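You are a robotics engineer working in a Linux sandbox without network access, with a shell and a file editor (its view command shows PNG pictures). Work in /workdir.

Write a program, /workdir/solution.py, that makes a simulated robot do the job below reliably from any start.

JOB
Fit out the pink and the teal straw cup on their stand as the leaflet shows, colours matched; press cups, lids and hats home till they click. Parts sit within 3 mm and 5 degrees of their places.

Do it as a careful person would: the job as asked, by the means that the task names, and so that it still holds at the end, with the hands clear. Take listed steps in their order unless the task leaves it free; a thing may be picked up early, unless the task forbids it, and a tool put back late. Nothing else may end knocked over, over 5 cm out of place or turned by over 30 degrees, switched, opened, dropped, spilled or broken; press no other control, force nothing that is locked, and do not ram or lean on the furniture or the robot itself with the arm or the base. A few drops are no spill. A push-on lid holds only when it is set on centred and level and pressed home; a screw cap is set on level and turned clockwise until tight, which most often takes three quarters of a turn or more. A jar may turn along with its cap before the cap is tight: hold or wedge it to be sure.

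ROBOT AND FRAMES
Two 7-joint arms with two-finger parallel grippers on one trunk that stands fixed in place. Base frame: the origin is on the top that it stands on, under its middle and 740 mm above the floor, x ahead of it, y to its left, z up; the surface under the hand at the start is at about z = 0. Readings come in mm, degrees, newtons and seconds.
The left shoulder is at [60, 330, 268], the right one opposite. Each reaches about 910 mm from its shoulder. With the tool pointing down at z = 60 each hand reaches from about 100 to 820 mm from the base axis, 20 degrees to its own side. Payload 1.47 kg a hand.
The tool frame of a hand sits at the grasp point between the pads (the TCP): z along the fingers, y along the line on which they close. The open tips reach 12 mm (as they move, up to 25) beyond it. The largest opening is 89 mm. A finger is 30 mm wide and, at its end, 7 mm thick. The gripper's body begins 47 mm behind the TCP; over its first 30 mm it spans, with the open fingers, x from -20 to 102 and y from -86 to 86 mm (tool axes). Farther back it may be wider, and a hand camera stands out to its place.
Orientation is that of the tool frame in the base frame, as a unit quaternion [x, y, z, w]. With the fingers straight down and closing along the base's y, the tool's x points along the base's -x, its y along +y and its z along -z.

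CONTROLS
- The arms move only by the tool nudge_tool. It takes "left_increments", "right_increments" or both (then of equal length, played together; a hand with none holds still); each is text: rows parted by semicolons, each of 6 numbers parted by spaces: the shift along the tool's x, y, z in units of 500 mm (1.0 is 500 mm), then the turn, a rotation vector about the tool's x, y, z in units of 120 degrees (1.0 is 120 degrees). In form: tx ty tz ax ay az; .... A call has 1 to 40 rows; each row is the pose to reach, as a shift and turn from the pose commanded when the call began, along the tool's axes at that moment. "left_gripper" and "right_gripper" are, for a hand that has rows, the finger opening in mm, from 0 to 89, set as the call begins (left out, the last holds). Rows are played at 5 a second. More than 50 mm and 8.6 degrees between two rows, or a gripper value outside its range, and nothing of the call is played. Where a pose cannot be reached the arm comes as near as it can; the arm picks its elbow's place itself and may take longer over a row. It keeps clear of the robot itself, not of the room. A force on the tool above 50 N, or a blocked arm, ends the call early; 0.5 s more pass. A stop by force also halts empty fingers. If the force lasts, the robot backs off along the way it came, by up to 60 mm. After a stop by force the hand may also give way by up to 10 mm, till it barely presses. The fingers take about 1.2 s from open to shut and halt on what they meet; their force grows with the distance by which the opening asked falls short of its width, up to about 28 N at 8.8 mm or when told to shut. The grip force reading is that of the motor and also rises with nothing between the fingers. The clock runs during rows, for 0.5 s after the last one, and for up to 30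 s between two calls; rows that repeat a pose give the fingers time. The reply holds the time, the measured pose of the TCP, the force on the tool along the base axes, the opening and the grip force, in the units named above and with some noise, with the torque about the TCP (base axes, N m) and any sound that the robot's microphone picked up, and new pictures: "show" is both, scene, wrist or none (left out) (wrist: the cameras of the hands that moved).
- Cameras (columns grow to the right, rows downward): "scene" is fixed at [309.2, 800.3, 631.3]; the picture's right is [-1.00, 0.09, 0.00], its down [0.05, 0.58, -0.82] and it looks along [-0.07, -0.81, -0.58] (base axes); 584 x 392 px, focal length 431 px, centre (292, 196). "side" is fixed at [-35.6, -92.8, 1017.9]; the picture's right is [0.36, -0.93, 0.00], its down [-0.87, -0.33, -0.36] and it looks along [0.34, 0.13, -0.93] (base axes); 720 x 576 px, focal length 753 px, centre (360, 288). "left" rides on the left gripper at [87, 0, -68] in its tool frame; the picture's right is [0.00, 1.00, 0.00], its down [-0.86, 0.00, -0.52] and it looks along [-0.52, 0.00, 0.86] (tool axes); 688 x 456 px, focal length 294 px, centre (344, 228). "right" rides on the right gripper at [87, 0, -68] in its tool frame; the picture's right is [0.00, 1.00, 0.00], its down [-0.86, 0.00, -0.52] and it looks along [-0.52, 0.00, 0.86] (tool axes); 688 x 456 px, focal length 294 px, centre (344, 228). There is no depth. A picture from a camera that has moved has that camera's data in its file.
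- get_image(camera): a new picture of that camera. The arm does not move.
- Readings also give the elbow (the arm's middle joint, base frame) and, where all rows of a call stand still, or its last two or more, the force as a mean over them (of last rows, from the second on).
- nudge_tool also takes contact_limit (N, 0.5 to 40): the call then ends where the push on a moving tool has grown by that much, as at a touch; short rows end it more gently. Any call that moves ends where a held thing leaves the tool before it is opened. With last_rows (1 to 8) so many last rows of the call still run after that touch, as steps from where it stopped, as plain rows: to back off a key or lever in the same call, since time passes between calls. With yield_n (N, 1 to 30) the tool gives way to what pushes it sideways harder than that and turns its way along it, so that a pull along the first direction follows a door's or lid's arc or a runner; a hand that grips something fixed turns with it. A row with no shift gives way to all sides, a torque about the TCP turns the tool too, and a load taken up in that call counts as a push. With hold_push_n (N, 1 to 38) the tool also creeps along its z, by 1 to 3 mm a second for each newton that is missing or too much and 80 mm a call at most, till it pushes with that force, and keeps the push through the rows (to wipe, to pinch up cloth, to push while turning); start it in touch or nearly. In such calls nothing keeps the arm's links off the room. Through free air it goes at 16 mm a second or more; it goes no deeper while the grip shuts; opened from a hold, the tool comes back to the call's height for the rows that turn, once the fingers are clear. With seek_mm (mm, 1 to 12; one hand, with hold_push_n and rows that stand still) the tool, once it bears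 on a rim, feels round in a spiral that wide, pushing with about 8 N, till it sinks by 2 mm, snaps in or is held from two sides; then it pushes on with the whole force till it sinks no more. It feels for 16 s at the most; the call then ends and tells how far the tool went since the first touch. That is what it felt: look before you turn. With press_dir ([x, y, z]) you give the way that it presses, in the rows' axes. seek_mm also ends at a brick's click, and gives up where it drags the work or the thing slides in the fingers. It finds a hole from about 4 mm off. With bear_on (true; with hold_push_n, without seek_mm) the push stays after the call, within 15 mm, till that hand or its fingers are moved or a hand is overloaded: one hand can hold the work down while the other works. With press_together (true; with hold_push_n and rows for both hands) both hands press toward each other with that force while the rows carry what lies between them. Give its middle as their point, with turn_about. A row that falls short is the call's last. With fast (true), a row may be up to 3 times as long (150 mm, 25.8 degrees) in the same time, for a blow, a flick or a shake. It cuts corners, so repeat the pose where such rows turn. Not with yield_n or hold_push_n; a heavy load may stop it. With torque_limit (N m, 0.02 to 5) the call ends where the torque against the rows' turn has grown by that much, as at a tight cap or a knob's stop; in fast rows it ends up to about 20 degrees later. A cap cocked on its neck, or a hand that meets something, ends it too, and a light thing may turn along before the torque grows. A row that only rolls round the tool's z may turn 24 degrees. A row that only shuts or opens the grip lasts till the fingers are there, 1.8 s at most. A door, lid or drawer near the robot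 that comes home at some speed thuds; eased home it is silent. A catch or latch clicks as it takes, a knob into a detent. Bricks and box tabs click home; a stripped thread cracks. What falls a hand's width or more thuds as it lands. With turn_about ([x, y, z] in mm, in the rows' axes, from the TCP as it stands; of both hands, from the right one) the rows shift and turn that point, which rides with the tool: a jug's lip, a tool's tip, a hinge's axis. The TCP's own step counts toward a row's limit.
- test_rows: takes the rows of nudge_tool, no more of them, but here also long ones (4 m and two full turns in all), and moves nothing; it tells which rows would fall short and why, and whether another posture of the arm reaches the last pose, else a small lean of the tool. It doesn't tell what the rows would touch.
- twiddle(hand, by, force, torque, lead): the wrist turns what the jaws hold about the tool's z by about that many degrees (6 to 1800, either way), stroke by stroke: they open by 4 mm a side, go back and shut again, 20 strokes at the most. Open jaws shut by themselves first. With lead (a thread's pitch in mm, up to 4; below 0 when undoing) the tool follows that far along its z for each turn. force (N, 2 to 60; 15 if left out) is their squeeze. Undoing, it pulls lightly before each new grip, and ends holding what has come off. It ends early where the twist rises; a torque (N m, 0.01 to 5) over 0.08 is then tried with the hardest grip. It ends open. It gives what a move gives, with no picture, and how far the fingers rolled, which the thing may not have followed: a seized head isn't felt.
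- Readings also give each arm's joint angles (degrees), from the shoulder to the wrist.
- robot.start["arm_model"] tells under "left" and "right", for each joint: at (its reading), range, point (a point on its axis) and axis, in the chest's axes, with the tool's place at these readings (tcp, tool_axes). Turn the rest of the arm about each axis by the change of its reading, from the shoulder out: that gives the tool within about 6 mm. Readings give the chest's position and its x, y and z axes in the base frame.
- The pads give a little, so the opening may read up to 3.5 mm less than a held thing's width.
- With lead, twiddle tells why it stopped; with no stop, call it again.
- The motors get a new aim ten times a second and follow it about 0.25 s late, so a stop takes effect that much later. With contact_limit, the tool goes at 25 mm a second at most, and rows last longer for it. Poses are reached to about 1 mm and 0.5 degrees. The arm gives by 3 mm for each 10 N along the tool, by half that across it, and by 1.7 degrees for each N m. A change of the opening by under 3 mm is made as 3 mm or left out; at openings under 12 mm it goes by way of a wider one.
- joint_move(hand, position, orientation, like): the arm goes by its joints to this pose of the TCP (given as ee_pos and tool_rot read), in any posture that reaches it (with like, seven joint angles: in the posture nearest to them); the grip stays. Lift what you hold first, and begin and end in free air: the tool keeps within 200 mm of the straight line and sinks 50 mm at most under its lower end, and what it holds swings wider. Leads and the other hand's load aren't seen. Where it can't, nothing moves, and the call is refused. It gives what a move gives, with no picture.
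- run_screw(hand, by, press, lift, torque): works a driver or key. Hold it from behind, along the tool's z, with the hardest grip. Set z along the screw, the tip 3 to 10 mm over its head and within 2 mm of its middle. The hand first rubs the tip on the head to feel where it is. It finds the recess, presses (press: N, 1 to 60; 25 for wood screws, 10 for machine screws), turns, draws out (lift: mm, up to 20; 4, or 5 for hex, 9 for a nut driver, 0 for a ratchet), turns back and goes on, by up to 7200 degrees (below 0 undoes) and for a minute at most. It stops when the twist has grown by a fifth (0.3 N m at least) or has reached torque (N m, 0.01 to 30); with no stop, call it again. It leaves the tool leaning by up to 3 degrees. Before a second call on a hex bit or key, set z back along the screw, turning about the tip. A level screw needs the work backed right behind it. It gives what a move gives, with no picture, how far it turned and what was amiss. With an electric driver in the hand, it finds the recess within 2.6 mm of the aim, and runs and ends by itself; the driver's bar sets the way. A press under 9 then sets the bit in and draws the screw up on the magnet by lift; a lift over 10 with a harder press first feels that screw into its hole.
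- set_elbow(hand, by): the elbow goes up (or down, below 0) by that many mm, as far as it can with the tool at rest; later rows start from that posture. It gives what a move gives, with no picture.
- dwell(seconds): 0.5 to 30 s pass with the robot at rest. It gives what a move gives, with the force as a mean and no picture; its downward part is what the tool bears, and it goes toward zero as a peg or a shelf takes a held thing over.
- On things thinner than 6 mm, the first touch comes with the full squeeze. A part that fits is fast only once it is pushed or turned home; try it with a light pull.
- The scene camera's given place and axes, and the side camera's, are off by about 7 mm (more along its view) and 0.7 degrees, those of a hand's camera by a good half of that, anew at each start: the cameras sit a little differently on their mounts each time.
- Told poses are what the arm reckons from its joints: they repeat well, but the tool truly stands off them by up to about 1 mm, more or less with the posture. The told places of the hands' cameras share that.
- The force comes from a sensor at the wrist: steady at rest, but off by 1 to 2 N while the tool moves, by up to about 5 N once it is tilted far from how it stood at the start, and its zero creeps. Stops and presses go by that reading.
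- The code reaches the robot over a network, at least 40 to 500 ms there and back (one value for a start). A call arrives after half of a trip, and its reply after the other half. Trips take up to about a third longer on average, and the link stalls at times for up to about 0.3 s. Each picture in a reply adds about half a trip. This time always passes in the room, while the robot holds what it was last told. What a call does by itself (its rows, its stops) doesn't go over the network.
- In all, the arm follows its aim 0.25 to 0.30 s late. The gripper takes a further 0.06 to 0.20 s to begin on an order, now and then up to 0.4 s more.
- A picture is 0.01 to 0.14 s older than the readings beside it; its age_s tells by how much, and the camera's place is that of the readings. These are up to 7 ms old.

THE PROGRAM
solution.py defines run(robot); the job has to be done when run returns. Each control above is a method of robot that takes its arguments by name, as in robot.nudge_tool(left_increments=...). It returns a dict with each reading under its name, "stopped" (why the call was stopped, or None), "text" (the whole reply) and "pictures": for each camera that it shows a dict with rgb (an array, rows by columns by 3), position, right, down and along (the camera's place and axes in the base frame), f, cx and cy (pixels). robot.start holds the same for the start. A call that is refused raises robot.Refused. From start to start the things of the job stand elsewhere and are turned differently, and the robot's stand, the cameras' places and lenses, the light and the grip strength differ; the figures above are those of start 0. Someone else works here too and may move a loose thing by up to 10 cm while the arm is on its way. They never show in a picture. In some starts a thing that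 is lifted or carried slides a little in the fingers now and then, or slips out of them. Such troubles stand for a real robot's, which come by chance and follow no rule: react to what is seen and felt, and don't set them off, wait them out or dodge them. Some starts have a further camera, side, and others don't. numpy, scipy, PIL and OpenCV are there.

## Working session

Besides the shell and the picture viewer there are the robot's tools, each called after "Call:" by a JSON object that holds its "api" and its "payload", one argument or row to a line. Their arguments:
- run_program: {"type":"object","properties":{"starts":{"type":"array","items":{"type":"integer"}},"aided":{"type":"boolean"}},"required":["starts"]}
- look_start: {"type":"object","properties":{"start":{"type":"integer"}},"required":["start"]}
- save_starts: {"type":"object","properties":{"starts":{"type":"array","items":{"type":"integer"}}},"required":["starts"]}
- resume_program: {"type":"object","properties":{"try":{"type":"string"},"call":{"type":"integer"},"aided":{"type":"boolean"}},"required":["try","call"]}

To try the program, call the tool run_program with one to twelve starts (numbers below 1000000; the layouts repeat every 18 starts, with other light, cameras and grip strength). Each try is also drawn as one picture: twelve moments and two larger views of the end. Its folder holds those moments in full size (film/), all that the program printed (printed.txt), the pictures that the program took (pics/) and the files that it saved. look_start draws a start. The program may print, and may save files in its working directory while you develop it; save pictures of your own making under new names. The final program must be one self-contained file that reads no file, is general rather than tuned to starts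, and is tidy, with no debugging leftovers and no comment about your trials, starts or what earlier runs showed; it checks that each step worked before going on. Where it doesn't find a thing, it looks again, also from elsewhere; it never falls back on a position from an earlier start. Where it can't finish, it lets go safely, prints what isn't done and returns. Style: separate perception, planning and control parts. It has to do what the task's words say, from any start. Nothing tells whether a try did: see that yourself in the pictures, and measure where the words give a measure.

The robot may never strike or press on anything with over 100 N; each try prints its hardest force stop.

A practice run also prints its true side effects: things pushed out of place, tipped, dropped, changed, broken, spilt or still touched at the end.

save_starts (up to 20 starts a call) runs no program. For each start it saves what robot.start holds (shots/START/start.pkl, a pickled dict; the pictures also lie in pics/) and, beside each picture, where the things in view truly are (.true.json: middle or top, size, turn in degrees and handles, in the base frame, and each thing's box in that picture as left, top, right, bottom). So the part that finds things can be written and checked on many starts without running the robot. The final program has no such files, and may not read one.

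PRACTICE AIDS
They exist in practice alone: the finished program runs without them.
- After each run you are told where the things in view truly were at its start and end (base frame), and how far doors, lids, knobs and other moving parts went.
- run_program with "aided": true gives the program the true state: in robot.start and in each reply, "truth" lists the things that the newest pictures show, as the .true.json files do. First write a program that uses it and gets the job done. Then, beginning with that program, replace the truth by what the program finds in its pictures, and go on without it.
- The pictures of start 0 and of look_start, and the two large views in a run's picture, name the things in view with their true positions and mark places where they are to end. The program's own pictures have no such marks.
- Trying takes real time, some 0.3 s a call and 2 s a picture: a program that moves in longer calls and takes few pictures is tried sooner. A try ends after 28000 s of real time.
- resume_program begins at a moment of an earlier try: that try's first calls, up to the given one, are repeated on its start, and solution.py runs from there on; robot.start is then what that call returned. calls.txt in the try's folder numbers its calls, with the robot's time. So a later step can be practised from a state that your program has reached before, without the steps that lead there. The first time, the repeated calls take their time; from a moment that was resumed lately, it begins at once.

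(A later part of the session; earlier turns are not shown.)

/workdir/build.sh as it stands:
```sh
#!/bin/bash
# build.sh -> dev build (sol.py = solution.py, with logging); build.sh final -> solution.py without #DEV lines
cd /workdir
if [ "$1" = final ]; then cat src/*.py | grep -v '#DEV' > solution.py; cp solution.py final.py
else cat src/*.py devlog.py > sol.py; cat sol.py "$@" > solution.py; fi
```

```bash
cd /workdir && cat src/50_planning.py src/55_grasps.py
```

```text
# =====================================================================================
# Planning
# =====================================================================================

SWIVELS = (0, 30, 60, -30)
DETOURS = np.array([(0, 0, 50), (0, 0, 110), (0, 0, 180), (-70, 0, 10), (-70, 0, 60), (80, 0, 60)])
RISKY = 20.0   # The cost of what will most likely fail.
JOINT_WEIGHTS = np.array([1.0, 1.0, 0.8, 0.8, 0.5, 0.5, 0.3])


class NoWay(Exception):
    """No safe motion was found for what was asked."""


@dataclass
class Way:
    """A posture up in free air, the tool pose straight under it, and the posture at the end."""
    posture: np.ndarray
    tool: np.ndarray
    last_posture: np.ndarray


def laden_spheres(opening, load=None):
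    """Spheres round a hand and what it holds, in the tool frame."""
    spheres = hand_spheres(opening)
    spheres[-len(PALM_SPHERES):, 3] += 4
    if load is None:
        return spheres
    points = apply(load.grip, load.shape.surface(6.0))
    return np.vstack([spheres, np.c_[points, np.zeros(len(points))]])


def lowest(tools, spheres):
    return (apply(tools, spheres[:, :3])[..., 2] - spheres[:, 3]).min(-1)


def camera_tool(eye, target, roll):
    """The tool pose that puts the hand's camera at the eye, looking at the target."""
    along = unit(np.subtract(target, eye))
    right = np.cross(along, Z) if along[2] > -0.9 else -Y + along * along[1]
    right = unit(right)
    camera = pose_of(np.array([right, np.cross(along, right), along]).T, eye)
    return camera @ turn(Z, roll) @ inverse(CAMERA_MOUNT)


class Planner:
    """Finds postures and routes that keep one arm, its hand and its load clear.
    It reckons with the given opening of the fingers, else with the present one."""

    def __init__(self, world, arm, other, opening=None):
        self.world, self.arm, self.other, self.opening = world, arm, other, opening
        self.random = np.random.default_rng(0)

    def hand_gaps(self, tools, spheres, skip=()):
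        """The least distance from spheres in the tool frame to the things, for each tool pose."""
        return self.world.gaps(apply(tools, spheres[:, :3]), spheres[:, 3], skip).min(-1)

    def arm_gaps(self, postures):
        """The least distance from the arm to the things, the room and the rest of the robot."""
        chain = self.arm.chain
        links = chain.links(postures)
        centres, radii = chain.sphere_centres(links), chain.spheres[:, 3]
        free = chain.owners >= 1
        gaps = self.world.gaps(centres[:, free], radii[free]).min(1)
        hand = coarse_hand(self.opening or self.arm.opening)
        centres = np.hstack([centres, apply(links[:, 7] @ chain.rest_tool, hand[:, :3])])
        radii, owners = np.r_[radii, hand[:, 3]], np.r_[chain.owners, np.full(len(hand), 7)]

        def least(moving, others, other_radii):
            apart = centres[:, moving, None] - others[..., None, :, :]
            apart = np.sqrt(np.einsum('...i,...i', apart, apart))
            return (apart - radii[moving, None] - other_radii).min((1, 2))

        fixed = np.vstack([MAST_SPHERES, self.other.room()])
        trunk, forearm = owners <= 3, owners == 4
        return np.min([gaps, least(owners >= 3, fixed[:, :3], fixed[:, 3]) - 10,
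                       least(owners >= 6, centres[:, trunk], radii[trunk]),
                       least(owners >= 7, centres[:, forearm], radii[forearm])], axis=0)

    def postures(self, tools, near=None):
        """The best posture for each tool pose, and its cost, infinite where there is none."""
        near = self.arm.posture if near is None else near
        options, valid = self.arm.chain.solutions(tools, SWIVELS)
        costs = np.full(valid.shape, np.inf)
        if valid.any():
            found = options[valid]
            gaps = self.arm_gaps(found)
            room = np.degrees(self.arm.chain.joint_room(found))
            wrist_not_bent_down = np.exp(-(np.degrees(found[:, 5]).clip(0) / 16) ** 2)
            cost = (6 * np.exp(-gaps / 15) + 6 * np.exp(-room / 8) + 3 * wrist_not_bent_down
                    + 0.3 * np.abs(found - near) @ JOINT_WEIGHTS + 0.4 * np.abs(found[:, 4]))
            costs[valid] = np.where(gaps > 12, cost, np.inf)
        rows, best = np.arange(len(tools)), costs.argmin(1)
        return options[rows, best], costs[rows, best] + RISKY * self.crowding(tools)

    def crowding(self, tools):
        """How likely the robot is to refuse its hand this near to the foot of the arm."""
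        hand = coarse_hand(self.opening or self.arm.opening)
        foot = FOOT_SPHERES[:, :3] + self.arm.chain.points[0] * [1, 1, 0]
        apart = np.linalg.norm(apply(tools, hand[:, :3])[:, :, None] - foot, axis=-1)
        return ramp((apart - hand[:, 3:] - FOOT_SPHERES[:, 3]).min((1, 2)), 10, -5)

    def glide(self, posture, *tools):
        """The posture after straight tool moves through these poses, or None if unsafe."""
        chain, passed = self.arm.chain, [posture]
        for goal in tools:
            for tool in line_between(chain.tool(passed[-1])[0], goal, 25.0):
                reached, miss = chain.solve(passed[-1][None], tool[None], 6)
                if miss[0] > 0.5 or np.abs(reached[0] - passed[-1]).max() > np.radians(22):
                    return None
                passed.append(reached[0])
        passed = np.array(passed)
        if chain.joint_room(passed).min() < np.radians(3) or self.arm_gaps(passed).min() < 6:
            return None
        return passed[-1]

    def above(self, tool, spheres):
        """The pose over this one at which the hand may travel."""
        rise = max(0.0, self.world.safe_height + 25 - lowest(tool, spheres))
        return moved(tool, Z * rise)

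    def way_down(self, posture, tools, spheres):
        """The way from the travelling height through these tool poses, or None. It ends in the
        given posture if that can be reached so, else it starts in the best one."""
        top = self.above(tools[0], spheres)
        gaps = self.hand_gaps(np.linspace(tools[0], top, 9), spheres)
        if gaps.min() < min(gaps[0] - 1, 8):
            return None
        high = self.glide(posture, *tools[-2::-1], top)
        if high is None:
            (high,), (cost,) = self.postures(top[None])
            posture = self.glide(high, *tools) if np.isfinite(cost) else None
        return None if posture is None else Way(high, tools[0], posture)

    def viewpoints(self, tools, costs):
        """Yields ways to the best of these tool poses, first those that are easy to get to."""
        spheres = laden_spheres(self.arm.opening, self.arm.load)
        costs = np.where(self.hand_gaps(tools, spheres) > 20, costs, np.inf)
        order, hard = np.argsort(costs)[:np.isfinite(costs).sum()], []
        for first in range(0, min(len(order), 360), 60):
            batch = order[first:first + 60]
            postures, efforts = self.postures(tools[batch])
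            totals = efforts + costs[batch] + 0.4 * np.abs(postures - self.arm.posture) @ JOINT_WEIGHTS
            for best in np.argsort(totals)[:min(6, np.isfinite(totals).sum())]:
                way = self.way_down(postures[best], [tools[batch[best]]], spheres)
                if way is not None and self.route(way.posture, spreads=(0,)):
                    yield way
                elif way is not None:
                    hard.append(way)
        yield from hard

    def overhead(self, eye, target):
        rolls = np.arange(-60, 61, 15)
        nearby = [(0, 0, 0), (-25, 0, 0), (25, 0, 0), (0, -30, 0), (0, 30, 0), (0, 0, 40)]
        tools = np.vstack([camera_tool(np.add(eye, off), target, 180 + rolls) for off in nearby])
        return self.viewpoints(tools, np.add.outer(np.linalg.norm(nearby, axis=1) / 15,
                                                  np.abs(rolls) / 50).ravel())

    def sidelong(self, target, other_eye, skip):
        """Ways to look from the side at a point and at what the other hand holds there,
        unlike the view from the other eye."""
        azimuths, rises, distances = np.array(list(product(
            np.radians(np.arange(0, 360, 15)), np.radians([22, 34, 48]), (200, 245, 300)))).T
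        ways = np.c_[np.cos(rises) * np.cos(azimuths), np.cos(rises) * np.sin(azimuths),
                     np.sin(rises)]
        sights = target + ways[:, None] * np.arange(45, 200, 12)[:, None]
        robot = self.other.spheres()
        gaps = np.minimum(self.world.gaps(sights, skip=skip).min(1),
                          (np.linalg.norm(sights[:, :, None] - robot[:, :3], axis=-1)
                           - robot[:, 3]).min((1, 2)))
        costs = 6 * np.exp(-np.maximum(gaps, -10) / 10) + (distances - 200) / 50 + rises
        other_way = unit(other_eye - target)
        costs += 3 * (ways @ other_way) ** 4 + 3 * (unit(ways[:, :2]) @ unit(other_way[:2])) ** 4
        costs += 1.5 * (1 - ways[:, 1] * np.sign(self.arm.chain.points[0, 1]))
        eyes, load = target + ways * distances[:, None], self.other.load
        if load is not None:
            points = apply(load.pose, self.random.choice(load.shape.edges.point, 60))
            costs += [9 * screened(points, eye, robot).mean() ** 2 for eye in eyes]
        rolls = np.array([0, 180, 135, 225, 90, 270])
        tools = np.vstack([camera_tool(eye, target, rolls) for eye in eyes])
        return self.viewpoints(tools, np.add.outer(costs, [0, 0, 0.3, 0.3, 0.5, 0.5]).ravel())

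    def gaps(self, postures):
        tools = self.arm.chain.tool(postures)
        spheres = laden_spheres(self.arm.opening, self.arm.load)
        return np.min([self.arm_gaps(postures), self.hand_gaps(tools, spheres),
                       lowest(tools, spheres) - self.world.safe_height], axis=0)

    def route(self, goal, spreads=(0, 10, 18, 28, 40)):
        """Postures to pass through, by joint moves, from the present one to the goal; none if
        there is no clear route. Detours are drawn at random, with these spreads in degrees."""
        chain, ends = self.arm.chain, np.array([self.arm.posture, goal])
        end_gaps = self.gaps(ends)
        nodes, needs = list(ends), list(np.minimum(end_gaps - 2, 20))
        direct = np.linspace(*ends, 3)
        offered = np.vstack([chain.solve(direct, moved(chain.tool(direct), detour), 12)[0]
                             for detour in DETOURS])
        seeds, blocked, free = offered, set(), set()
        for spread in spreads:
            if spread:
                first, second = seeds[self.random.integers(len(seeds), size=(2, 90))]
                offered = (first + self.random.random((90, 1)) * (second - first)
                           + np.radians(spread) * self.random.normal(size=(90, 7)))
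            usable = (chain.joint_room(offered) > np.radians(4)) & (self.gaps(offered) > 20)
            nodes += list(offered[usable][:25])
            needs += [18.0] * (len(nodes) - len(needs))
            path = self.search(np.array(nodes), needs, blocked, free)
            if path is not None:
                return [stop for a, b in zip(path, path[1:]) for stop in self.split(a, b)]
        return []

    def search(self, nodes, needs, blocked, free):
        """The shortest clear path from node 0 to node 1; edges are checked when wanted."""
        lengths = np.linalg.norm((nodes[:, None] - nodes) * JOINT_WEIGHTS, axis=-1) + 0.25
        for _ in range(60):
            for a, b in blocked:
                lengths[a, b] = lengths[b, a] = np.inf
            before = csgraph.dijkstra(lengths, indices=1, return_predecessors=True)[1]
            if before[0] < 0:
                return None
            path = [0]
            while path[-1] != 1:
                path.append(before[path[-1]])
            for a, b in zip(path, path[1:]):
                if (a, b) not in free and not self.edge_clear(nodes[[a, b]], needs[a], needs[b]):
                    blocked.add((a, b))
                    break
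                free.add((a, b))
            else:
                return nodes[path]
        return None

    def edge_clear(self, ends, need_first, need_last):
        count = int(np.abs(ends[1] - ends[0]) @ (600, 600, 450, 450, 280, 280, 130) / 16) + 3
        travel = np.linspace(0, 1, count)
        needs = np.min([need_first + 0.6 * np.arange(count), np.full(count, 18.0),
                        need_last + 0.6 * np.arange(count)[::-1]], axis=0)
        postures = ends[0] + travel[:, None] * (ends[1] - ends[0])
        coarse = slice(2, None, 5)
        return ((self.gaps(postures[coarse]) >= needs[coarse]).all()
                and (self.gaps(postures) >= needs).all())

    def split(self, start, end):
        """Cuts a joint move into pieces over which the tool stays near a straight line."""
        places = self.arm.chain.tool(np.linspace(start, end, 9))[:, :3, 3]
        bulge = np.linalg.norm(places - np.linspace(places[0], places[-1], 9), axis=1).max()
        sink = min(places[0, 2], places[-1, 2]) - places[:, 2].min()
        if bulge < 120 and sink < 30:
            return [end]
        middle = (start + end) / 2
        return self.split(start, middle) + self.split(middle, end)



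PITCHES = (0, *(sign * pitch for pitch in (8, 15, 22, *range(30, 151, 15)) for sign in (1, -1)))
STAND_OFF = 45.0      # From where the hand last looks at a part to where it shuts on it.
HOVER = 18.0          # From the mouth of a fit to where a part is lined up with it.
SLACKS = (3, 7, 12)   # How far over its place a part that does not click may be let go.
RELEASE = 9.0         # How far the fingers open to let go.


@dataclass
class Grasp:
    """How to take a part. hold is the tool's pose in the part's frame."""
    cost: float
    pinch: Pinch
    hold: np.ndarray
    opening: float
    posture: np.ndarray = None
    way: Way = None


@lru_cache(maxsize=500)
def pad_layouts(kind, pinch, pitch):
    """Tool poses, pitched from the part's axis, that lay the pads on a pinch; their costs."""
    tip, span = tip_depth(pinch.width), pinch.top - pinch.bottom
    centres = np.linspace(pinch.bottom, pinch.top, 2 * int(np.ceil(span / 13)) + 1)[1::2]
    offsets = (0, -4, 4, -8, 8, -11, 11) if pitch and pinch.spread < 8 else (0,)
    tools = np.array([shift(z=centre) @ turn(Y, 180 + pitch) @ shift(-aside, 0, depth - tip)
                      for centre in centres for aside in offsets
                      for depth in (1, 2, 3, 4, 5.5, 7.5, 10, 14, 19)])
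    lines = np.linspace(Z * pinch.bottom, Z * pinch.top, 41) + X * pinch.spread * np.array([[[-1]], [[1]]])
    x, _, z = np.moveaxis(apply(inverse(tools)[:, None], lines), -1, 0)
    within = np.minimum(PAD_HALF_WIDTH - np.abs(x), np.minimum(tip - z, z - tip + PAD_LENGTH)).min(1)
    length = (within > 0).mean(1) * span
    costs = 4 * np.maximum(1 - length / min(span, 24), 0) + 4 * np.exp(-within.max(1) / 2.5)
    if kind.name == 'cup' and pitch:
        middle = (lines[0, :, 2] * (within > 0)).sum(1) / np.maximum((within > 0).sum(1), 1)
        costs += np.abs(middle - kind.shape.middle[2]) / 20
    usable = length > 0.4 * min(span, 24)
    return tools[usable], costs[usable] + pinch.cost


def makeshift_pinches(part):
    """Level pinches on a part as it lies, wherever its two outermost points face each other."""
    points, pinches = apply(part.pose, part.shape.edges.point), []
    for facing in turn(Z, np.arange(0, 180, 15)):
        seen = apply(inverse(facing), points)
        ends = np.array([seen[side > side.max() - 0.3].mean(0) for side in (-seen[:, 1], seen[:, 1])])
        aside, width, _ = np.abs(ends[1] - ends[0])
        frame = inverse(part.pose) @ facing @ shift(*ends.mean(0)[:2], ends[:, 2].min())
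        if width < FULL_OPENING - 12 and aside < min(width / 2, 15):
            pinches.append(Pinch(width, -1, 1, (0, 180), frame, 4 * aside / width, aside / 2, True))
    return pinches


def tightness(gaps, least):
    """The cost of coming so near to something."""
    return np.where(gaps > least, 2.5 * np.exp(-np.maximum(gaps - least, 0) / 1.5), np.inf)


def awkwardness(tools):
    """A leaning tool is worse than an upright one, above all with one finger the lower."""
    return (degrees_between(tools[:, :3, 2], -Z) / 70) ** 2 + 6 * tools[:, 2, 1] ** 2


class GraspPlanner:
    """Finds how one arm can take a part by one pinch and bring it to one of its goals without
    letting go. The part has to come down onto the goal from entry above it."""

    def __init__(self, planner, part, pinch, goals, entry):
        self.part, self.pinch, self.goals, self.entry = part, pinch, goals, entry
        self.kind = KINDS[part.name]
        self.openings = np.minimum(pinch.width + np.array([18, 12, 7]), FULL_OPENING)
        self.planner = Planner(planner.world, planner.arm, planner.other, self.openings[0])
        self.all_round = not (self.kind.period or pinch.makeshift)
        self.slacks = [slack for slack in SLACKS
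                       if not entry or (slack <= entry / 3 and not self.kind.purchase)]

    def offers(self, pitch, shunned):
        """For each azimuth at this pitch the best grasp, the cheapest first."""
        layouts, layout_costs = pad_layouts(self.kind, self.pinch, pitch)
        frames = self.pinch.frame @ turn(Z, self.pinch.azimuths)
        offers, place_costs = [], None
        for frame in frames[(self.part.pose @ frames @ layouts[0])[:, 2, 2] < 0.1]:
            holds = frame @ layouts
            costs, openings = self.pick_costs(holds)
            if not np.isfinite(costs).any():
                continue
            if place_costs is None or not self.all_round:
                place_costs = self.place_costs(self.squared(holds))[0].min(0)
            costs += layout_costs + place_costs + abs(pitch) / 45
            costs += sum(4 * (np.linalg.norm(holds[0, :3, :3] - other.hold[:3, :3]) < 0.6)
                         for other in shunned)
            best = costs.argmin()
            if np.isfinite(costs[best]):
                offers.append(Grasp(costs[best], self.pinch, holds[best], openings[best]))
        if offers:
            tools = self.part.pose @ np.array([offer.hold for offer in offers])
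            postures, efforts = self.planner.postures(tools)
            for offer, posture, effort in zip(offers, postures, efforts + awkwardness(tools)):
                offer.posture, offer.cost = posture, offer.cost + effort
        return sorted(offers, key=lambda offer: offer.cost)

    def squared(self, holds):
        """Holds on a round part, turned about its axis till they close along its y."""
        if not self.all_round:
            return holds
        return turn(Z, np.degrees(np.arctan2(holds[..., 0, 1], holds[..., 1, 1]))) @ holds

    def own_gaps(self, holds, spheres):
        """The least distance from spheres on the tool to the part itself."""
        centres = apply(holds, spheres[:, :3])
        distances = self.part.shape.distance(centres.reshape(-1, 3)).reshape(centres.shape[:-1])
        return (distances - spheres[:, 3]).min(-1)

    def pick_costs(self, holds):
        """For each hold the cost of reaching it where the part lies, and the opening to use."""
        planner, tools, skip = self.planner, self.part.pose @ holds, (self.part,)
        palm = np.vstack([PALM_SPHERES, (0, 0, -52, 5)])
        costs = np.where(self.own_gaps(holds, palm) > 8, 0.0, np.inf)
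        costs += tightness(planner.hand_gaps(tools, laden_spheres(self.pinch.width), skip), 0.6)
        eyes = (tools @ shift(z=-STAND_OFF) @ CAMERA_MOUNT)[:, :3, 3]
        sights = np.linspace(self.part.middle, eyes, 12)[1:]
        costs += 2 * (planner.world.gaps(sights, skip=skip).min(0) < 1)
        usable = np.flatnonzero(np.isfinite(costs))
        options = np.full((3, len(holds)), np.inf)
        for option, opening, narrowness in zip(options, self.openings, (0, 0.4, 1.5)):
            if len(usable):
                spheres = np.vstack([carried(shift(z=-back), laden_spheres(opening))
                                     for back in (0, STAND_OFF)])
                gaps = np.minimum(planner.hand_gaps(tools[usable], spheres, skip),
                                  self.own_gaps(holds[usable], spheres))
                option[usable] = narrowness + tightness(gaps, 1.5)
        return costs + options.min(0), self.openings[options.argmin(0)]

    def place_costs(self, holds, least=1.0):
        """The cost of letting go at each goal with each hold, and a posture for each goal."""
        tools, width = self.goals[:, None] @ holds, self.pinch.width
        spheres = np.vstack([laden_spheres(width), laden_spheres(width + RELEASE)])
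        own_gaps = self.own_gaps(holds, laden_spheres(width + RELEASE))
        costs = np.inf
        for slack in (0, *self.slacks):
            gaps = self.planner.hand_gaps(moved(tools, Z * slack), spheres, (self.part,))
            costs = np.minimum(costs, 6 * slack / max(self.entry, 10)
                               + tightness(np.minimum(gaps, own_gaps), least))
            if (gaps > least + 2).all():
                break
        postures = np.zeros((len(self.goals), 7))
        usable = np.flatnonzero(np.isfinite(costs).any(1))
        if len(usable):
            samples = tools[usable, costs[usable].argmin(1)]
            postures[usable], efforts = self.planner.postures(samples)
            costs[usable] += (efforts + awkwardness(samples))[:, None]
        return costs, postures

    def laden(self, hold):
        return laden_spheres(self.pinch.width, replace(self.part, grip=inverse(hold)))

    def deliveries(self, hold, least=1.0):
        """Yields ways down to over a goal with the part in this hold, the best first."""
        hold = self.squared(hold)
        costs, postures = self.place_costs(hold[None], least)
        for goal in np.argsort(costs[:, 0])[:min(6, np.isfinite(costs).sum())]:
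            last = self.goals[goal] @ hold
            way = self.planner.way_down(
                postures[goal], [moved(last, Z * (self.entry + HOVER)), last], self.laden(hold))
            if way is not None:
                yield way

    def find_way(self, grasp):
        """Whether the arm can come to the part, lift it, and come down with it at a goal."""
        planner, tool, laden = self.planner, self.part.pose @ grasp.hold, self.laden(grasp.hold)
        grasp.way = planner.way_down(grasp.posture, [tool @ shift(z=-STAND_OFF), tool],
                                     laden_spheres(grasp.opening))
        if grasp.way is None:
            return False
        lift = line_between(tool, planner.above(tool, laden), 12.0)
        gaps = planner.hand_gaps(np.array([tool, *lift]), laden, (self.part,))
        return (gaps.min() > min(gaps[0], 0) - 2
                and planner.glide(grasp.way.last_posture, lift[-1]) is not None
                and any(self.deliveries(grasp.hold)))


def best_grasp(planners, shunned):
    """The best grasp whose ways are free, if possible unlike the shunned ones; or None."""
    best, bound = None, np.inf
    groups = [(planner.pinch.cost + abs(pitch) / 45 + 3, planner, pitch)
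              for planner, pitch in product(planners, PITCHES)]
    for least_cost, planner, pitch in sorted(groups, key=lambda group: group[0]):
        if least_cost > bound:
            break
        for grasp in planner.offers(pitch, shunned)[:5]:
            if grasp.cost < bound and planner.find_way(grasp):
                best, bound = grasp, grasp.cost
    return best


def turns_of(kind, pose):
    """The poses in which a part looks as it does in this one."""
    return pose @ turn(Z, np.arange(0, 360, kind.period or 15))


def place_of(kind, colour, stack):
    """Where a part belongs, going by where its mate is now."""
    stand, mate = stack['stand'].pose, stack[kind.mate].pose
    if kind.mate == 'stand':
        return stand @ shift(SEAT_OFFSETS[colour], 0, STAND_TOP + kind.seat)
    place = mate @ shift(z=kind.seat - KINDS[kind.mate].seat)
    if kind.name == 'charm':
        top = mate @ shift(z=STRAW.high[2])
        place = shift(*(top[:2, 3] + place[:2, 3]) / 2, place[2, 3])
    return place @ turn(Z, heading(stand) - heading(place))


def upright_place(kind, stack):
    """Where a part belongs on the axis of a cup."""
    return shift(*stack['cup'].pose[:2, 3], STAND_TOP + kind.seat)


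def pressing_tool(kind, place, poised=False):
    """The tool pose with the finger tips on a part's purchase, or poised clear above the part."""
    height = kind.shape.high[2] + 27 if poised else kind.purchase.height
    return place @ shift(z=height + tip_depth(kind.purchase.opening)) @ turn(Y, 180)


def nearest_turn(kind, place, pose):
    """Of the poses that are as good as place, the one that is turned least from pose."""
    yaw = heading(inverse(place) @ pose)
    return place @ turn(Z, yaw - (wrapped(yaw, kind.period) if kind.period else 0))


def free_spot(world, part, side):
    """The middle of a flat and empty patch of the table or a board, on an arm's side."""
    cell = 5.0
    x, y = np.meshgrid(np.arange(130, 520, cell), np.arange(-520, 520, cell), indexing='ij')
    heights = np.array([4, 11, 16, 22, 40, 55, 90])
    points = np.stack(np.broadcast_arrays(x[..., None], y[..., None], heights), -1)
    filled = world.gaps(points, skip=(part,)) < 2.5
    clear = ~filled[..., 1:].any(-1)
    room = cell * sum(ndimage.distance_transform_edt(np.pad(clear & level, 1))[1:-1, 1:-1]
                      for level in (filled[..., 0], ~filled[..., 0]))
    merit = (np.minimum(room, part.shape.reach + 45)
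             - 0.08 * np.hypot(x - 340, y - (250 if side == 'left' else -220)))
    best = np.unravel_index(merit.argmax(), merit.shape)
    return x[best], y[best], BOARD_TOP * filled[best][0]


def as_it_lies(world, part, side):
    """The poses on a free spot in which a part leans as it does now."""
    underside = apply(part.pose, part.shape.edges.point)[:, 2].min()
    return (shift(*free_spot(world, part, side)) @ turn(Z, np.arange(0, 360, 30))
            @ moved(part.pose, -np.r_[part.middle[:2], underside]))


def resting_places(world, part, side):
    """Yields sets of poses in which a part can be put down for a while, the handiest first."""
    kind = KINDS[part.name]
    if part.name == 'handles':
        for board in world.named('board'):
            if board.colour == part.colour:
                yield board.pose @ shift(*board.shape.solids[1].centre[:2], 12) @ turn(
                    Z, np.arange(0, 360, 15))
        return
    spot = shift(*free_spot(world, part, side))
    for tilt in {'charm': (0,), 'straw': (90,), 'hat': (0, 106)}.get(part.name, (0, 90)):
        pose = level_y(rest_poses(kind, tilt, 0.0)[0])
        yield (np.vstack([spot @ turn(Z, np.arange(0, 360, 30)) @ pose @ roll
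                          for roll in turn(Z, (0, 180))])
               if tilt else turns_of(kind, spot @ pose))
```

```bash
cd /workdir && cat xdrop.py devlog.py rp.py; cat dv.py | head -70; ls runs | tail -5; ls runs/029* | head -30
```

```text
# ---- practice only: opens the fingers at a chosen moment of a carry, to exercise the recovery
_plan = {'todo': None}
_travel, _lower = Worker.travel, Worker.lower
def _drop(w):
    note('PRACTICE DROP', w.arm.load)
    w.arm.robot.nudge_tool(**w.arm.rows([w.arm.aim] * 2), **{f'{w.arm.side}_gripper': min(w.pinch.width + 12, 89)})
    w.arm.robot.nudge_tool(**w.arm.rows([w.arm.aim] * 3), **{f'{w.arm.side}_gripper': max(w.pinch.width - 10, 0)})
    w.arm.wait()
    raise Mishap('slipped out (practice)')
def _due(w, when):
    load = w.arm.load
    if load is None: return False
    if _plan['todo'] is None:
        seed = int(abs(w.arm.robot.start['pictures']['left']['rgb'].sum())) % 100000
        r = np.random.default_rng(seed); names = [k.name for k in PARTS]
        _plan['todo'] = [(n, r.choice(['mid', 'mid', 'high', 'hover']), r.random()) for n in r.choice(names, 3, replace=False)]
        _plan['skip'] = {n: r.integers(2) for n in names}; _plan['seen'] = {}
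        print(_plan['todo'])
    seen = _plan['seen'].setdefault(load.name, [])
    if load not in seen: seen.append(load)
    for t in _plan['todo']:
        if t[0] == load.name and t[1] == when and seen.index(load) >= _plan['skip'][load.name]:
            _plan['todo'].remove(t); _plan['share'] = t[2]; return True
    return False
def _t(self, ways):
    if _due(self, 'mid'):
        self.rise(); way = next(iter(ways)); route = self.planner.route(way.posture)
        stops = [self.arm.posture] + list(route); u = (0.25 + 0.7 * _plan['share']) * len(route); k = int(u)
        for q in route[:k]: self.arm.swing(q)
        self.arm.swing(stops[k] + (u - k) * (stops[k + 1] - stops[k])); self.parked = False
        _drop(self)
    way = _travel(self, ways)
    if _due(self, 'high'): _drop(self)
    return way
def _l(self, goal, entry):
    if _due(self, 'hover'): _drop(self)
    return _lower(self, goal, entry)
Worker.travel, Worker.lower = _t, _l


# ---- dev only
import pickle, time, re
_LOG = {'f': None, 'calls': 0, 'truth': None, 't0': time.process_time(), 'views': []}
def _fmt(a):
    if isinstance(a, Thing):
        return f"<{a.name}{COLOUR_NAMES.get(a.colour,'')[:1]} {a.middle.round(1).tolist()} t{degrees_between(a.pose[:3,2],Z):.1f} h{heading(a.pose):.0f}>"
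    if isinstance(a, Fit): return f'[{a.support:.2f}/{a.count}]'
    if isinstance(a, np.ndarray): return str(a.round(2).tolist())
    return str(a)
def note(*a):
    if _LOG['f'] is None: _LOG['f'] = open('dev.txt', 'w')
    print(f"#{_LOG['calls']}", *map(_fmt, a), file=_LOG['f'], flush=True)
def _tw(a, b): return twist_between(a, b) * [1, 1, 1, 57.3, 57.3, 57.3]
def _true(thing):
    key = {'handles': 'ring'}.get(thing.name, thing.name)
    c = [t for t in _LOG['truth'] or [] if t['name'].split()[-1] == key]
    if not c: return ''
    t = min(c, key=lambda t: np.linalg.norm(t['centre'] - thing.middle))
    return f"true {t['centre']} t{t['tilt']} y{t['yaw']}"
def note_view(worker, view):
    _LOG['views'].append(dict(call=_LOG['calls'], side=worker.arm.side, tool=view.tool, error=view.lens.error, gains=view.lens.gains, screens=view.screens,
        things=[(t.name, t.colour, t.pose, t.grip) for t in worker.world.things], truth=_LOG['truth']))
    pickle.dump(_LOG['views'], open('views.pkl', 'wb'))
def note_grasp(part, g, direct):
    t = part.pose @ g.hold
    note('=== GRASP', part, '' if direct else 'REGRASP', f'cost {g.cost:.1f} w{g.pinch.width} open{g.opening:.0f} lean {degrees_between(t[:3,2],-Z):.0f}/{degrees_between(g.hold[:3,2],-Z):.0f}', 'grip', inverse(g.hold)[:3, 3].round(1), f"cpu {time.process_time()-_LOG['t0']:.0f}")
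def note_lineup(part, before, stack, fits):
    m = stack[KINDS[part.name].mate]; note('lineup', part, _true(part), *fits, m, _true(m))
def note_result(part, place, fits):
    note('result', part, _true(part), 'off', (inverse(place) @ part.pose)[:3, 3], *fits)
class Recorder:
    def __init__(s, robot): s.robot = robot; s.start = robot.start; s.Refused = robot.Refused; s.f = open('replies.txt', 'w')
    def __getattr__(s, name):
        def call(**k):
            try: r = getattr(s.robot, name)(**k)
            except s.Refused as e:
                _LOG['calls'] += 1; note('REFUSED', name, k.get('hand'), np.round(k.get('position', 0)), np.round(k.get('like', 0)), 'from', s.__dict__.get('last', {}).get(f"{k.get('hand')}_joint angles"), str(e)[:30]); raise
            _LOG['calls'] += 1
            if 'left_joint angles' in r: s.last = r
            if r.get('truth') is not None: _LOG['truth'] = r['truth']
            args = {a: (f'{b.count(";")+1} rows to {[round(float(x)*m,1) for x,m in zip(b.split(";")[-1].split(),(500,)*3+(120,)*3)]}' if 'increments' in a else b) for a, b in k.items() if a not in ('orientation', 'like', 'position')}
            side = k.get('hand') or next((a.split('_')[0] for a in k if 'increments' in a), None) or s.__dict__.get('side'); s.side = side
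            extra = [l for l in r['text'].split('\n') if not re.match(r'(time|left_|right_|chest|truth|head pan)', l)]
            print(f"#{_LOG['calls']}", name, args, *([r['time']] + [r[f'{side}_{n}'] for n in ('ee_pos', 'contact_force', 'ft_torque', 'gripper_width', 'grasp_force') + (('joint angles',) if name == 'joint_move' else ())] if side and 'time' in r else []), 'STOP ' + r['stopped'] if r['stopped'] else '', extra if name != 'get_image' else '', file=s.f, flush=True)
            return r
        return call

def guarded(f):
    import traceback
    try: f()
    except Exception as e:
        note(traceback.format_exc()); print('EXC', repr(e)[:150])
    note('END cpu', round(time.process_time()))
    return True
"""job state from a run's view record"""
from dv import *
from fake import Fake
import re
def job_at(run,call):
    d,R=run_views(run); lay=int(d.split('start')[-1])%18
    job=Job(Fake(lay,M)); c=max(k for k in R if k<=call); r=R[c]
    W=job.world; W.things=[Thing(n,BOARDS[c] if n=='board' else LEAFLET if n=='leaflet' else KINDS[n].shape,p,c,g) for n,c,p,g in r['things']]
    W.safe_height=125; job.stand=W.named('stand')[0]
    W.right_wall=min(-485,min(t.pose[1,3] for t in W.things if t.name=='board')-300)
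    job.stacks={}
    for col in COLOURS:
        seat=apply(job.stand.pose,[[SEAT_OFFSETS[col],0,0]])[0]; job.stacks[col]={'stand':job.stand}
        for k in PARTS:
            for t in W.named(k.name):
                if np.linalg.norm((t.pose[:3,3]-seat)[:2])<8 and t.grip is None: job.stacks[col][k.name]=t
    for line in open(d+'/replies.txt'):
        m=re.match(r"#(\d+) joint_move \{'hand': '(\w+)'.*\[([-\d., ]+)\]  \[",line)
        if m and int(m[1])<=call:
            job.robot.q[m[2]]=np.radians(np.array(m[3].split(','),float))
    for w in job.workers.values(): w.arm.read(job.robot.reply()); w.arm.aim=w.arm.pose
    return job

def hold_state(run, call):
    """job with the holder at its pose in the first view at or after call, the helper as it was at call"""
    d,R=run_views(run); c=min(k for k in R if k>=call); job=job_at(run,call); r=R[c]
    job.world.things=[Thing(n,BOARDS[c] if n=='board' else LEAFLET if n=='leaflet' else KINDS[n].shape,p,c,g) for n,c,p,g in r['things']]
    W=job.world; job.stand=W.named('stand')[0]
    for col in COLOURS:
        seat=apply(job.stand.pose,[[SEAT_OFFSETS[col],0,0]])[0]; job.stacks[col]={'stand':job.stand}
        for k in PARTS:
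            for t in W.named(k.name):
                if np.linalg.norm((t.pose[:3,3]-seat)[:2])<8 and t.grip is None: job.stacks[col][k.name]=t
    w=job.workers[r['side']]; a=w.arm; part=next(t for t in W.things if t.grip is not None)
    q=job.robot.q[a.side]
    for T in line_between(a.chain.tool(q)[0], r['tool'], 20.0): q=a.chain.solve(q[None],T[None],10)[0][0]
    job.robot.q[a.side]=q; a.load=part; w.pinch=KINDS[part.name].pinches[0]; job.robot.w[a.side]=w.pinch.width; a.opening=max(w.pinch.width-10,0)
    a.read(job.robot.reply()); a.aim=a.pose
    col=min(COLOURS,key=lambda col:np.linalg.norm(apply(job.stand.pose,[[SEAT_OFFSETS[col],0,0]])[0][:2]-part.pose[:2,3]))
    return job,w,KINDS[part.name],col
"""dev helpers"""
import pickle,cv2,numpy as np,time
import sol as M
from sol import *
from mont import *
KN={'boot':'BOOT','cup':'CUP','ring':'HANDLES','lid':'LID','straw':'STRAW','charm':'CHARM','hat':'HAT','stand':'STAND'}
def load(path):
    st,log=pickle.load(open(path,'rb')); L={'left':Lens(),'right':Lens()}; V=[];T=[]
    for l in log:
        p=l[2]; C=pose_of(Rotation.from_matrix(np.array([p['right'],p['down'],p['along']]).T).as_matrix(),p['position'])
        tool=l[4] if len(l)>4 else C@inverse(CAMERA_MOUNT)
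        v=View(p,L[l[0]],tool,carried(tool,finger_spheres(l[1]))); v.raw=p['rgb']; v.side=l[0]; V.append(v)
        for t in l[3] or []:
            if not any(o['name']==t['name'] and np.linalg.norm(np.subtract(o['centre'],t['centre']))<30 for o in T): T.append(t)
    return st,V,T,L
def from_truth(t):
    k=t['name'].split()[-1]
    if k not in KN: return None
    sh=getattr(M,KN[k]); col=PINK if 'pink' in t['name'] else TEAL if 'teal' in t['name'] else None
    P=shift(*t['centre'])@turn(Z,t['yaw'])@turn(Y,t['tilt'])@shift(*-sh.middle)
    return Thing({'ring':'handles'}.get(k,k),sh,P,col)
def overlay(view,things,scene=None,box=None,zoom=4,edges=True,reach=2):
    im=cv2.cvtColor(view.raw if hasattr(view,'raw') else np.clip(view.rgb,0,255).astype(np.uint8),cv2.COLOR_RGB2BGR)
    if box is None: box=(0,0,im.shape[1],im.shape[0])
    x0,y0,x1,y1=[int(round(b)) for b in box]
    A=np.array([[zoom,0,-x0*zoom+(zoom-1)/2],[0,zoom,-y0*zoom+(zoom-1)/2]],float)
    out=cv2.warpAffine(im,A,(int((x1-x0)*zoom),int((y1-y0)*zoom)),flags=cv2.INTER_CUBIC)
    for t in things:
        c=contour_of(t,view,scene or things)
        if not len(c.points): continue
        px=view.project(apply(t.pose,c.points))[0]; f,cl=find_edges(c,reach)
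        for p,q,w in zip(px,f,cl):
            P=A@np.r_[p,1]; Q=A@np.r_[q,1]
            if edges and w>0.2: cv2.line(out,tuple((P*16).astype(int)),tuple((Q*16).astype(int)),(0,0,255),1,cv2.LINE_AA,4)
            cv2.circle(out,tuple((P*16).astype(int)),int(16*(0.9 if zoom>=2 else 0.5)),(0,255,255) if w>0.2 else (255,80,0),-1,cv2.LINE_AA,4)
    return out
def crop(view,t,scene,size=340,pad=1.15,**k):
    px=view.project(apply(t.pose,t.shape.edges.point))[0]; c=(px.min(0)+px.max(0))/2; r=max(int(np.ptp(px,axis=0).max()/2*pad),12)
    c=np.round(c); return overlay(view,[t],scene,(c[0]-r,c[1]-r,c[0]+r,c[1]+r),size/(2*r),**k)
def tw(a,b): return (twist_between(a,b)*[1,1,1,57.3,57.3,57.3]).round(2)
np.set_printoptions(suppress=True,linewidth=160)

def start_views(st,L):
    T={h:pose_of(Rotation.from_quat(st[h+"_tool_rot"]).as_matrix(),st[h+"_ee_pos"]) for h in L}
    return [View(st["pictures"][h],L[h],T[h],carried(T[h],finger_spheres(88.8))) for h in ("left","right")]
    return [View(st['pictures'][h],L[h],pose_of(Rotation.from_quat(st[h+'_tool_rot']).as_matrix(),st[h+'_ee_pos']),88.8) for h in ('left','right')]

import glob
def run_views(run):
    d=glob.glob(f'runs/*{run}*')[0]; return d,{v['call']:v for v in pickle.load(open(d+'/views.pkl','rb'))}
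def get_view(run,call,lenses=None):
    d,R=run_views(run); r=R[call]
    f=[x for x in sorted(glob.glob(f'{d}/pics/*.png'),key=lambda x:int(x.split('/')[-1].split('_')[0])) if '/000_' not in x][list(R).index(call)-len(R)]
    rgb=cv2.cvtColor(cv2.imread(f),cv2.COLOR_BGR2RGB)
    lens=Lens(r['error'] if lenses is None else lenses[r['side']],r['gains'])
    v=View({'rgb':rgb,'f':294.1,'cx':344.,'cy':228.},lens,r['tool'],r['screens']); v.raw=rgb; v.side=r['side']; v.truth=r['truth']
    things=[Thing(n,BOARDS[c] if n=='board' else LEAFLET if n=='leaflet' else KINDS[n].shape,p,c,g) for n,c,p,g in r['things']]
    return v,things
def pick(things,name,colour=None,near=None):
    c=[t for t in things if t.name==name and (colour is None or t.colour==colour)]
    return c[0] if near is None else min(c,key=lambda t:np.linalg.norm(t.middle-near))
def sheet(ims,cols=3):
    h=max(i.shape[0] for i in ims); w=max(i.shape[1] for i in ims)
    ims=[cv2.copyMakeBorder(i,0,h-i.shape[0],0,w-i.shape[1],cv2.BORDER_CONSTANT) for i in ims]
    ims+= [0*ims[0]]*(-len(ims)%cols)
    return np.vstack([np.hstack(ims[k:k+cols]) for k in range(0,len(ims),cols)])
029_start203
029_start204
029_start205
029_start206
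029_start207
runs/029_start200:
calls.txt
dev.txt
film
film.png
pics
printed.txt
replies.txt
solution.py
views.pkl

runs/029_start201:
calls.txt
dev.txt
film
film.png
pics
printed.txt
replies.txt
solution.py
views.pkl

runs/029_start202:
calls.txt
dev.txt
film
film.png
pics
printed.txt
replies.txt
```

```bash
cd /workdir && ./build.sh && cd runs/029_start202 && awk -F'[# ]' '$2>=25 && $2<=90' dev.txt | cut -c1-230
```

```text
#26 search 16 16
#26 search []
#27 === GRASP <bootp [428.4, -165.8, 21.2] t0.0 h0>  cost 3.0 w59.6 open78 lean 0/0 grip [0.0, -0.0, 33.4] cpu 51
#31 still <bootp [428.4, -165.8, 21.2] t0.0 h0> <bootp [427.6, -165.3, 21.4] t0.2 h0> [0.71/228]
#31 still <cupp [333.6, -345.8, 66.0] t0.0 h-18> <cupp [331.8, -347.4, 65.9] t0.1 h-18> [0.64/129]
#31 still <handlesp [435.8, -255.8, 21.8] t54.8 h6> <handlesp [434.7, -255.0, 22.4] t55.1 h6> [0.74/155]
#31 still <lidp [326.4, -274.3, 17.3] t0.0 h-7> <lidp [325.4, -273.8, 17.4] t0.0 h-7> [0.92/76]
#31 still <strawp [418.3, -359.6, 91.0] t0.2 h0> <strawp [417.7, -358.6, 91.0] t0.2 h0> [0.97/49]
#31 still <charm [238.3, -270.5, 20.9] t0.0 h30> <charm [236.7, -270.2, 20.9] t0.0 h30> [0.67/221]
#34 still <bootp [427.6, -165.3, 21.4] t0.2 h0> <bootp [428.0, -165.2, 21.8] t0.4 h0> [0.62/282]
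#34 still <bootp [428.0, -165.2, 21.8] t0.4 h0> <bootp [427.8, -165.1, 22.1] t0.6 h0> [0.68/510]
#44 held [-3.6, 7.55, 1.4, 26.61, 12.42, -0.58] [0.64/142] true [302.0, -58.0, 162.0] t29 y-46.0
#44 still <stand [286.0, 5.2, 12.5] t0.0 h104> <stand [285.4, 5.1, 12.6] t0.0 h105> [0.82/402]
#51 held [-3.29, 6.01, -9.91, 3.14, 2.14, 0.09] [0.22/360] true [302.0, -58.0, 55.0] t29 y-46.0
#51 lineup <bootp [303.3, -60.6, 55.6] t0.7 h29> true [302.0, -58.0, 55.0] t29 y-46.0 [0.05/358] [0.62/919] <stand [286.2, 5.3, 12.7] t0.1 h104> true [286.0, 5.0, 13.0] t0 y104.0
#51 TROUBLE Mishap('the boot and its place are not as expected')
#58 held [-7.56, 13.01, 5.85, 28.69, 13.67, -0.73] [0.27/139] true [302.0, -58.0, 163.0] t29 y-46.0
#58 still <stand [286.2, 5.3, 12.7] t0.1 h104> <stand [285.6, 4.8, 12.7] t0.1 h105> [0.82/397]
#66 held [-2.88, 6.35, -9.46, 3.37, 0.77, 0.05] [0.22/354] true [301.0, -58.0, 56.0] t29 y-46.0
#66 lineup <bootp [302.7, -60.8, 56.8] t1.7 h29> true [301.0, -58.0, 56.0] t29 y-46.0 [0.05/364] [0.61/921] <stand [286.2, 5.4, 12.8] t0.1 h104> true [286.0, 5.0, 13.0] t0 y104.0
#66 TROUBLE Mishap('the boot and its place are not as expected')
#72 held [1.03, -0.35, -14.68, -2.16, -1.69, -0.1] [0.15/274] true [301.0, -58.0, 163.0] t29 y-46.0
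#77 === GRASP <bootp [430.0, -15.0, 12.9] t0.0 h-0>  cost 1.8 w59.6 open78 lean 0/0 grip [0.0, -0.0, 33.4] cpu 82
#82 still <stand [286.2, 5.4, 12.8] t0.1 h104> <stand [285.3, 5.1, 12.8] t0.1 h104> [0.83/448]
#82 still <bootp [430.0, -15.0, 12.9] t0.0 h-0> <bootp [428.6, -12.0, 13.4] t0.1 h0> [0.79/225]
#85 still <bootp [428.6, -12.0, 13.4] t0.1 h0> <bootp [428.6, -12.0, 13.7] t0.2 h0> [0.65/283]
#85 still <bootp [428.6, -12.0, 13.7] t0.2 h0> <bootp [428.6, -11.9, 14.2] t0.3 h0> [0.72/510]
```

```bash
cd /workdir && cat tline.py | head -60; cd runs/029_start202 && awk -F'[# ]' '$2>=270 && $2<=440' dev.txt | grep -v still | cut -c1-250
```

```text
"""offline line-ups from the grip as seized"""
from dv import *
import sys,re
from rp import job_at
def stacks_of(things):
    stand=pick(things,'stand'); out={}
    for col in COLOURS:
        seat=apply(stand.pose,[[SEAT_OFFSETS[col],0,0]])[0]; out[col]={'stand':stand}
        for k in PARTS:
            for t in things:
                if t.name==k.name and np.linalg.norm((t.pose[:3,3]-seat)[:2])<8 and t.grip is None: out[col][k.name]=t
    return out
def cases(run,kinds):
    d,R=run_views(run); L=open(d+'/dev.txt').read().split('=== GRASP')[1:]
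    W={int(m[1]):m[2] for l in open(d+'/replies.txt') for m in [re.match(r"#(\d+) dwell",l)] if 0}
    for blk in L:
        m=re.match(r' <([a-z]+?)[pt]? .* w([\d.]+) .*lean \d+/(\d+)',blk); c0=re.search(r'#(\d+) held',blk); c1=re.search(r'#(\d+) lineup',blk)
        if m[1] not in kinds or not c0 or not c1: continue
        c0,c1=int(c0[1]),int(c1[1]); yield m[1],float(m[2]),m[3],c0,[c for c in R if c0<c<=c1]
def run_case(run,name,w,c0,cs):
    v0,t0=get_view(run,c0); grip=next(t for t in t0 if t.grip is not None).grip
    vs=[get_view(run,c) for c in cs]; things=vs[0][1]; views=[v for v,_ in vs]
    part=next(t for t in things if t.grip is not None); tool=views[0].tool; part.grip=grip; part.pose=before=tool@grip
    S=stacks_of(things); stand=pick(things,'stand')
    col=min(COLOURS,key=lambda col:np.linalg.norm(apply(stand.pose,[[SEAT_OFFSETS[col],0,0]])[0][:2]-part.pose[:2,3]))
    pinch=next((p for p in KINDS[name].pinches if abs(p.width-w)<.05),KINDS[name].pinches[0])
    mid=part.middle
    ok=see_together(part,tool,w,pinch,S[col],views,things)
    key={'handles':'ring'}.get(name,name); T=min([t for t in views[0].truth if t['name'].split()[-1]==key],key=lambda t:np.linalg.norm(t['centre']-part.middle))
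    return part,before,mid,np.array(T['centre']),T['tilt'],ok,views,things
if __name__=='__main__':
    kinds=sys.argv[1].split(','); M.SIG=float(sys.argv[2]); M.note=lambda *a:0; M.note_lineup=lambda *a:0
    E=[]
    for d in sorted(sum([glob.glob(f'runs/{p}_start*') for p in sys.argv[3:]],[])):
        run=d[5:]
        for name,w,pitch,c0,cs in cases(run,kinds):
            part,before,mid,T,tilt,ok,views,_=run_case(run,name,w,c0,cs)
            E.append((np.linalg.norm(mid-T),np.linalg.norm(part.middle-T)))
            if max(E[-1])>1.8 or not ok: print(run,name,c0,'p',pitch,len(cs),'prior err',(mid-T).round(1),'post',(part.middle-T).round(1),'tilt',round(float(degrees_between(before[:3,2],Z))),round(float(degrees_between(part.pose[:3,2],Z))),tilt,ok,flush=True)
    print(len(E),'median',np.median(E,0).round(2),'rms',np.sqrt(np.mean(np.square(E),0)).round(2))
#272 pressed -1.6 [-1.0, 1.0, 2.2] 48.4 True
#276 === GRASP <cupt [360.0, 354.1, 34.5] t89.3 h-127>  cost 5.6 w53.6 open72 lean 44/45 grip [37.1, -0.0, 51.1] cpu 156
#290 TROUBLE Mishap('the cup slipped out of the fingers')
#322 search [('cup', 7)] <cupt [361.6, 353.9, 33.9] t89.1 h-36>
#322 strays
#322 === GRASP <cupt [361.6, 353.9, 33.9] t90.0 h-126>  cost 6.7 w53.6 open72 lean 30/60 grip [-49.2, 0.0, 40.4] cpu 191
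#342 held [-1.94, -2.8, -0.55, -1.7, 1.31, -0.01] [0.42/190] true [271.0, 72.0, 208.0] t0 y4.0
#349 held [4.54, 3.61, 0.93, 1.96, -2.26, 0.11] [0.52/302] true [272.0, 72.0, 119.0] t0 y4.0
#349 lineup <cupt [272.7, 72.6, 118.9] t3.0 h-166> true [272.0, 72.0, 119.0] t0 y4.0 [0.50/301] [0.62/594] [0.55/119] <boott [271.0, 71.0, 28.6] t0.0 h30> true [270.0, 71.0, 29.0] t0 y-60.0
#354 held [-0.25, 1.49, 0.05, 0.97, 0.41, -0.02] [0.57/300] true [270.0, 70.0, 117.0] t3 y4.0
#354 lineup <cupt [270.9, 71.4, 117.1] t1.1 h-165> true [270.0, 70.0, 117.0] t3 y4.0 [0.57/301] [0.55/532] [0.49/121] <boott [270.9, 71.4, 28.2] t0.0 h30> true [270.0, 71.0, 29.0] t0 y-60.0
#357 felt 21.1
#363 held [-1.4, 0.63, -0.01, 0.52, 0.82, 0.05] [0.57/302] true [270.0, 70.0, 116.0] t3 y4.0
#363 lineup <cupt [270.5, 71.9, 116.1] t0.8 h-165> true [270.0, 70.0, 116.0] t3 y4.0 [0.55/304] [0.54/524] [0.52/108] <boott [270.4, 70.4, 28.6] t0.0 h30> true [270.0, 71.0, 29.0] t0 y-59.0
#366 felt 21.0
#370 felt 21.4
#374 felt 21.3
#378 felt 21.4
#382 felt 20.4
#386 felt 20.3
#390 felt 20.7
#394 felt 21.3
#398 felt 20.9
#402 felt 20.4
#406 felt 19.8
#410 felt 21.0
#414 felt 21.2
#416 TROUBLE Mishap('the cup does not go in')
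#423 held [-2.56, 2.11, -0.4, 1.3, 0.97, -0.06] [0.33/187] true [270.0, 68.0, 207.0] t3 y4.0
#430 held [2.7, -1.8, -0.02, -1.2, -2.75, 0.12] [0.50/314] true [269.0, 68.0, 117.0] t3 y4.0
#430 lineup <cupt [270.8, 69.7, 117.5] t3.1 h-165> true [269.0, 68.0, 117.0] t3 y4.0 [0.49/315] [0.57/548] [0.59/122] <boott [270.1, 69.8, 28.4] t0.1 h30> true [269.0, 70.0, 29.0] t0 y-56.0
#435 held [0.0, -0.11, 0.54, -0.02, 0.18, 0.01] [0.59/318] true [269.0, 69.0, 116.0] t2 y4.0
#435 lineup <cupt [270.4, 70.2, 117.2] t0.2 h-165> true [269.0, 69.0, 116.0] t2 y4.0 [0.59/314] [0.57/560] [0.58/134] <boott [269.5, 70.4, 28.5] t0.0 h30> true [269.0, 70.0, 29.0] t0 y-56.0
#438 felt 19.0
```

```bash
cd /workdir/runs/029_start205 && awk -F'[# ]' '$2>=270 && $2<=340' dev.txt | grep -v still | cut -c1-250; cd ../029_start207;  awk -F'[# ]' '$2>=205 && $2<=290' dev.txt | grep -v still | cut -c1-250
```

```text
#272 felt 20.1
#276 felt 19.8
#280 felt 19.3
#284 felt 20.1
#288 felt 20.0
#292 felt 20.4
#296 felt 19.2
#300 felt 18.8
#304 felt 19.8
#306 TROUBLE Mishap('the cup does not go in')
#313 held [4.69, -2.81, 0.88, -3.47, -5.49, -0.06] [0.78/92] true [169.0, 15.0, 210.0] t8 y9.0
#319 held [5.39, -2.11, 0.73, -3.17, -6.27, -0.08] [0.66/305] true [168.0, 15.0, 118.0] t8 y9.0
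#319 lineup <cupt [169.3, 14.7, 118.1] t7.3 h154> true [168.0, 15.0, 118.0] t8 y9.0 [0.64/302] [0.55/562] [0.58/312] <boott [169.2, 13.6, 29.2] t0.4 h79> true [168.0, 15.0, 29.0] t0 y11.0
#324 held [-0.19, 0.49, -0.11, 0.07, -0.01, -0.09] [0.67/313] true [169.0, 14.0, 117.0] t0 y9.0
#324 lineup <cupt [169.8, 13.7, 117.8] t0.7 h154> true [169.0, 14.0, 117.0] t0 y9.0 [0.62/316] [0.61/512] [0.60/285] <boott [169.2, 13.9, 29.2] t0.2 h79> true [168.0, 15.0, 29.0] t0 y11.0
#327 felt 0.6
#330 pushed 0.6 False
#336 result <cupt [169.3, 14.4, 79.4] t1.0 h154> true [168.0, 15.0, 79.0] t0 y8.0 off [0.86, 0.05, 1.13, -0.45, -0.97, -0.0] [0.64/233]
#205 === GRASP <handlesp [423.6, -170.3, 40.7] t0.0 h88>  cost 5.2 w57.9 open76 lean 0/0 grip [0.0, -0.0, 68.8] cpu 134
#223 held [-0.51, 0.42, 0.47, 0.34, 0.16, 0.18] [0.50/338] true [362.0, -9.0, 175.0] t0 y-89.0
#230 held [-0.39, 0.27, 0.46, 0.25, 0.2, 0.04] [0.58/453] true [362.0, -9.0, 137.0] t0 y-89.0
#230 lineup <handlesp [362.6, -8.5, 138.1] t0.4 h92> true [362.0, -9.0, 137.0] t0 y-89.0 [0.58/455] [0.63/795] [0.55/627] <cupp [362.6, -9.4, 78.6] t0.1 h76> true [362.0, -9.0, 78.0] t0 y-17.0
#233 felt -1.5
#239 result <handlesp [362.5, -8.8, 99.7] t0.4 h86> true [362.0, -9.0, 100.0] t0 y-94.0 off [-0.27, 0.68, -0.72, 0.52, 0.15, -5.34] [0.55/381]
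#239 TROUBLE Mishap('the handles does not sit right')
#240 === GRASP <handlesp [362.5, -8.8, 99.7] t0.4 h86>  cost 2.0 w57.9 open76 lean 0/0 grip [0.0, -0.0, 67.3] cpu 148
#256 held [-0.11, -0.31, 0.72, 0.25, 0.05, 0.26] [0.50/339] true [362.0, -9.0, 175.0] t0 y-89.0
#262 held [-0.19, 0.08, 0.71, 0.34, 0.23, 0.07] [0.58/447] true [362.0, -10.0, 136.0] t0 y-89.0
#262 lineup <handlesp [362.5, -9.5, 136.9] t0.4 h91> true [362.0, -10.0, 136.0] t0 y-89.0 [0.58/451] [0.65/782] [0.55/638] <cupp [362.5, -9.3, 78.4] t0.1 h76> true [362.0, -9.0, 78.0] t0 y-17.0
#265 felt 0.0
#271 result <handlesp [362.5, -9.1, 99.9] t0.4 h92> true [362.0, -9.0, 100.0] t0 y-89.0 off [-0.3, 0.41, -0.55, 0.57, 0.16, 0.08] [0.52/387]
#272 === GRASP <handlest [419.7, 279.8, 40.9] t0.1 h86>  cost 5.5 w57.9 open76 lean 0/0 grip [0.0, -0.0, 68.8] cpu 168
```

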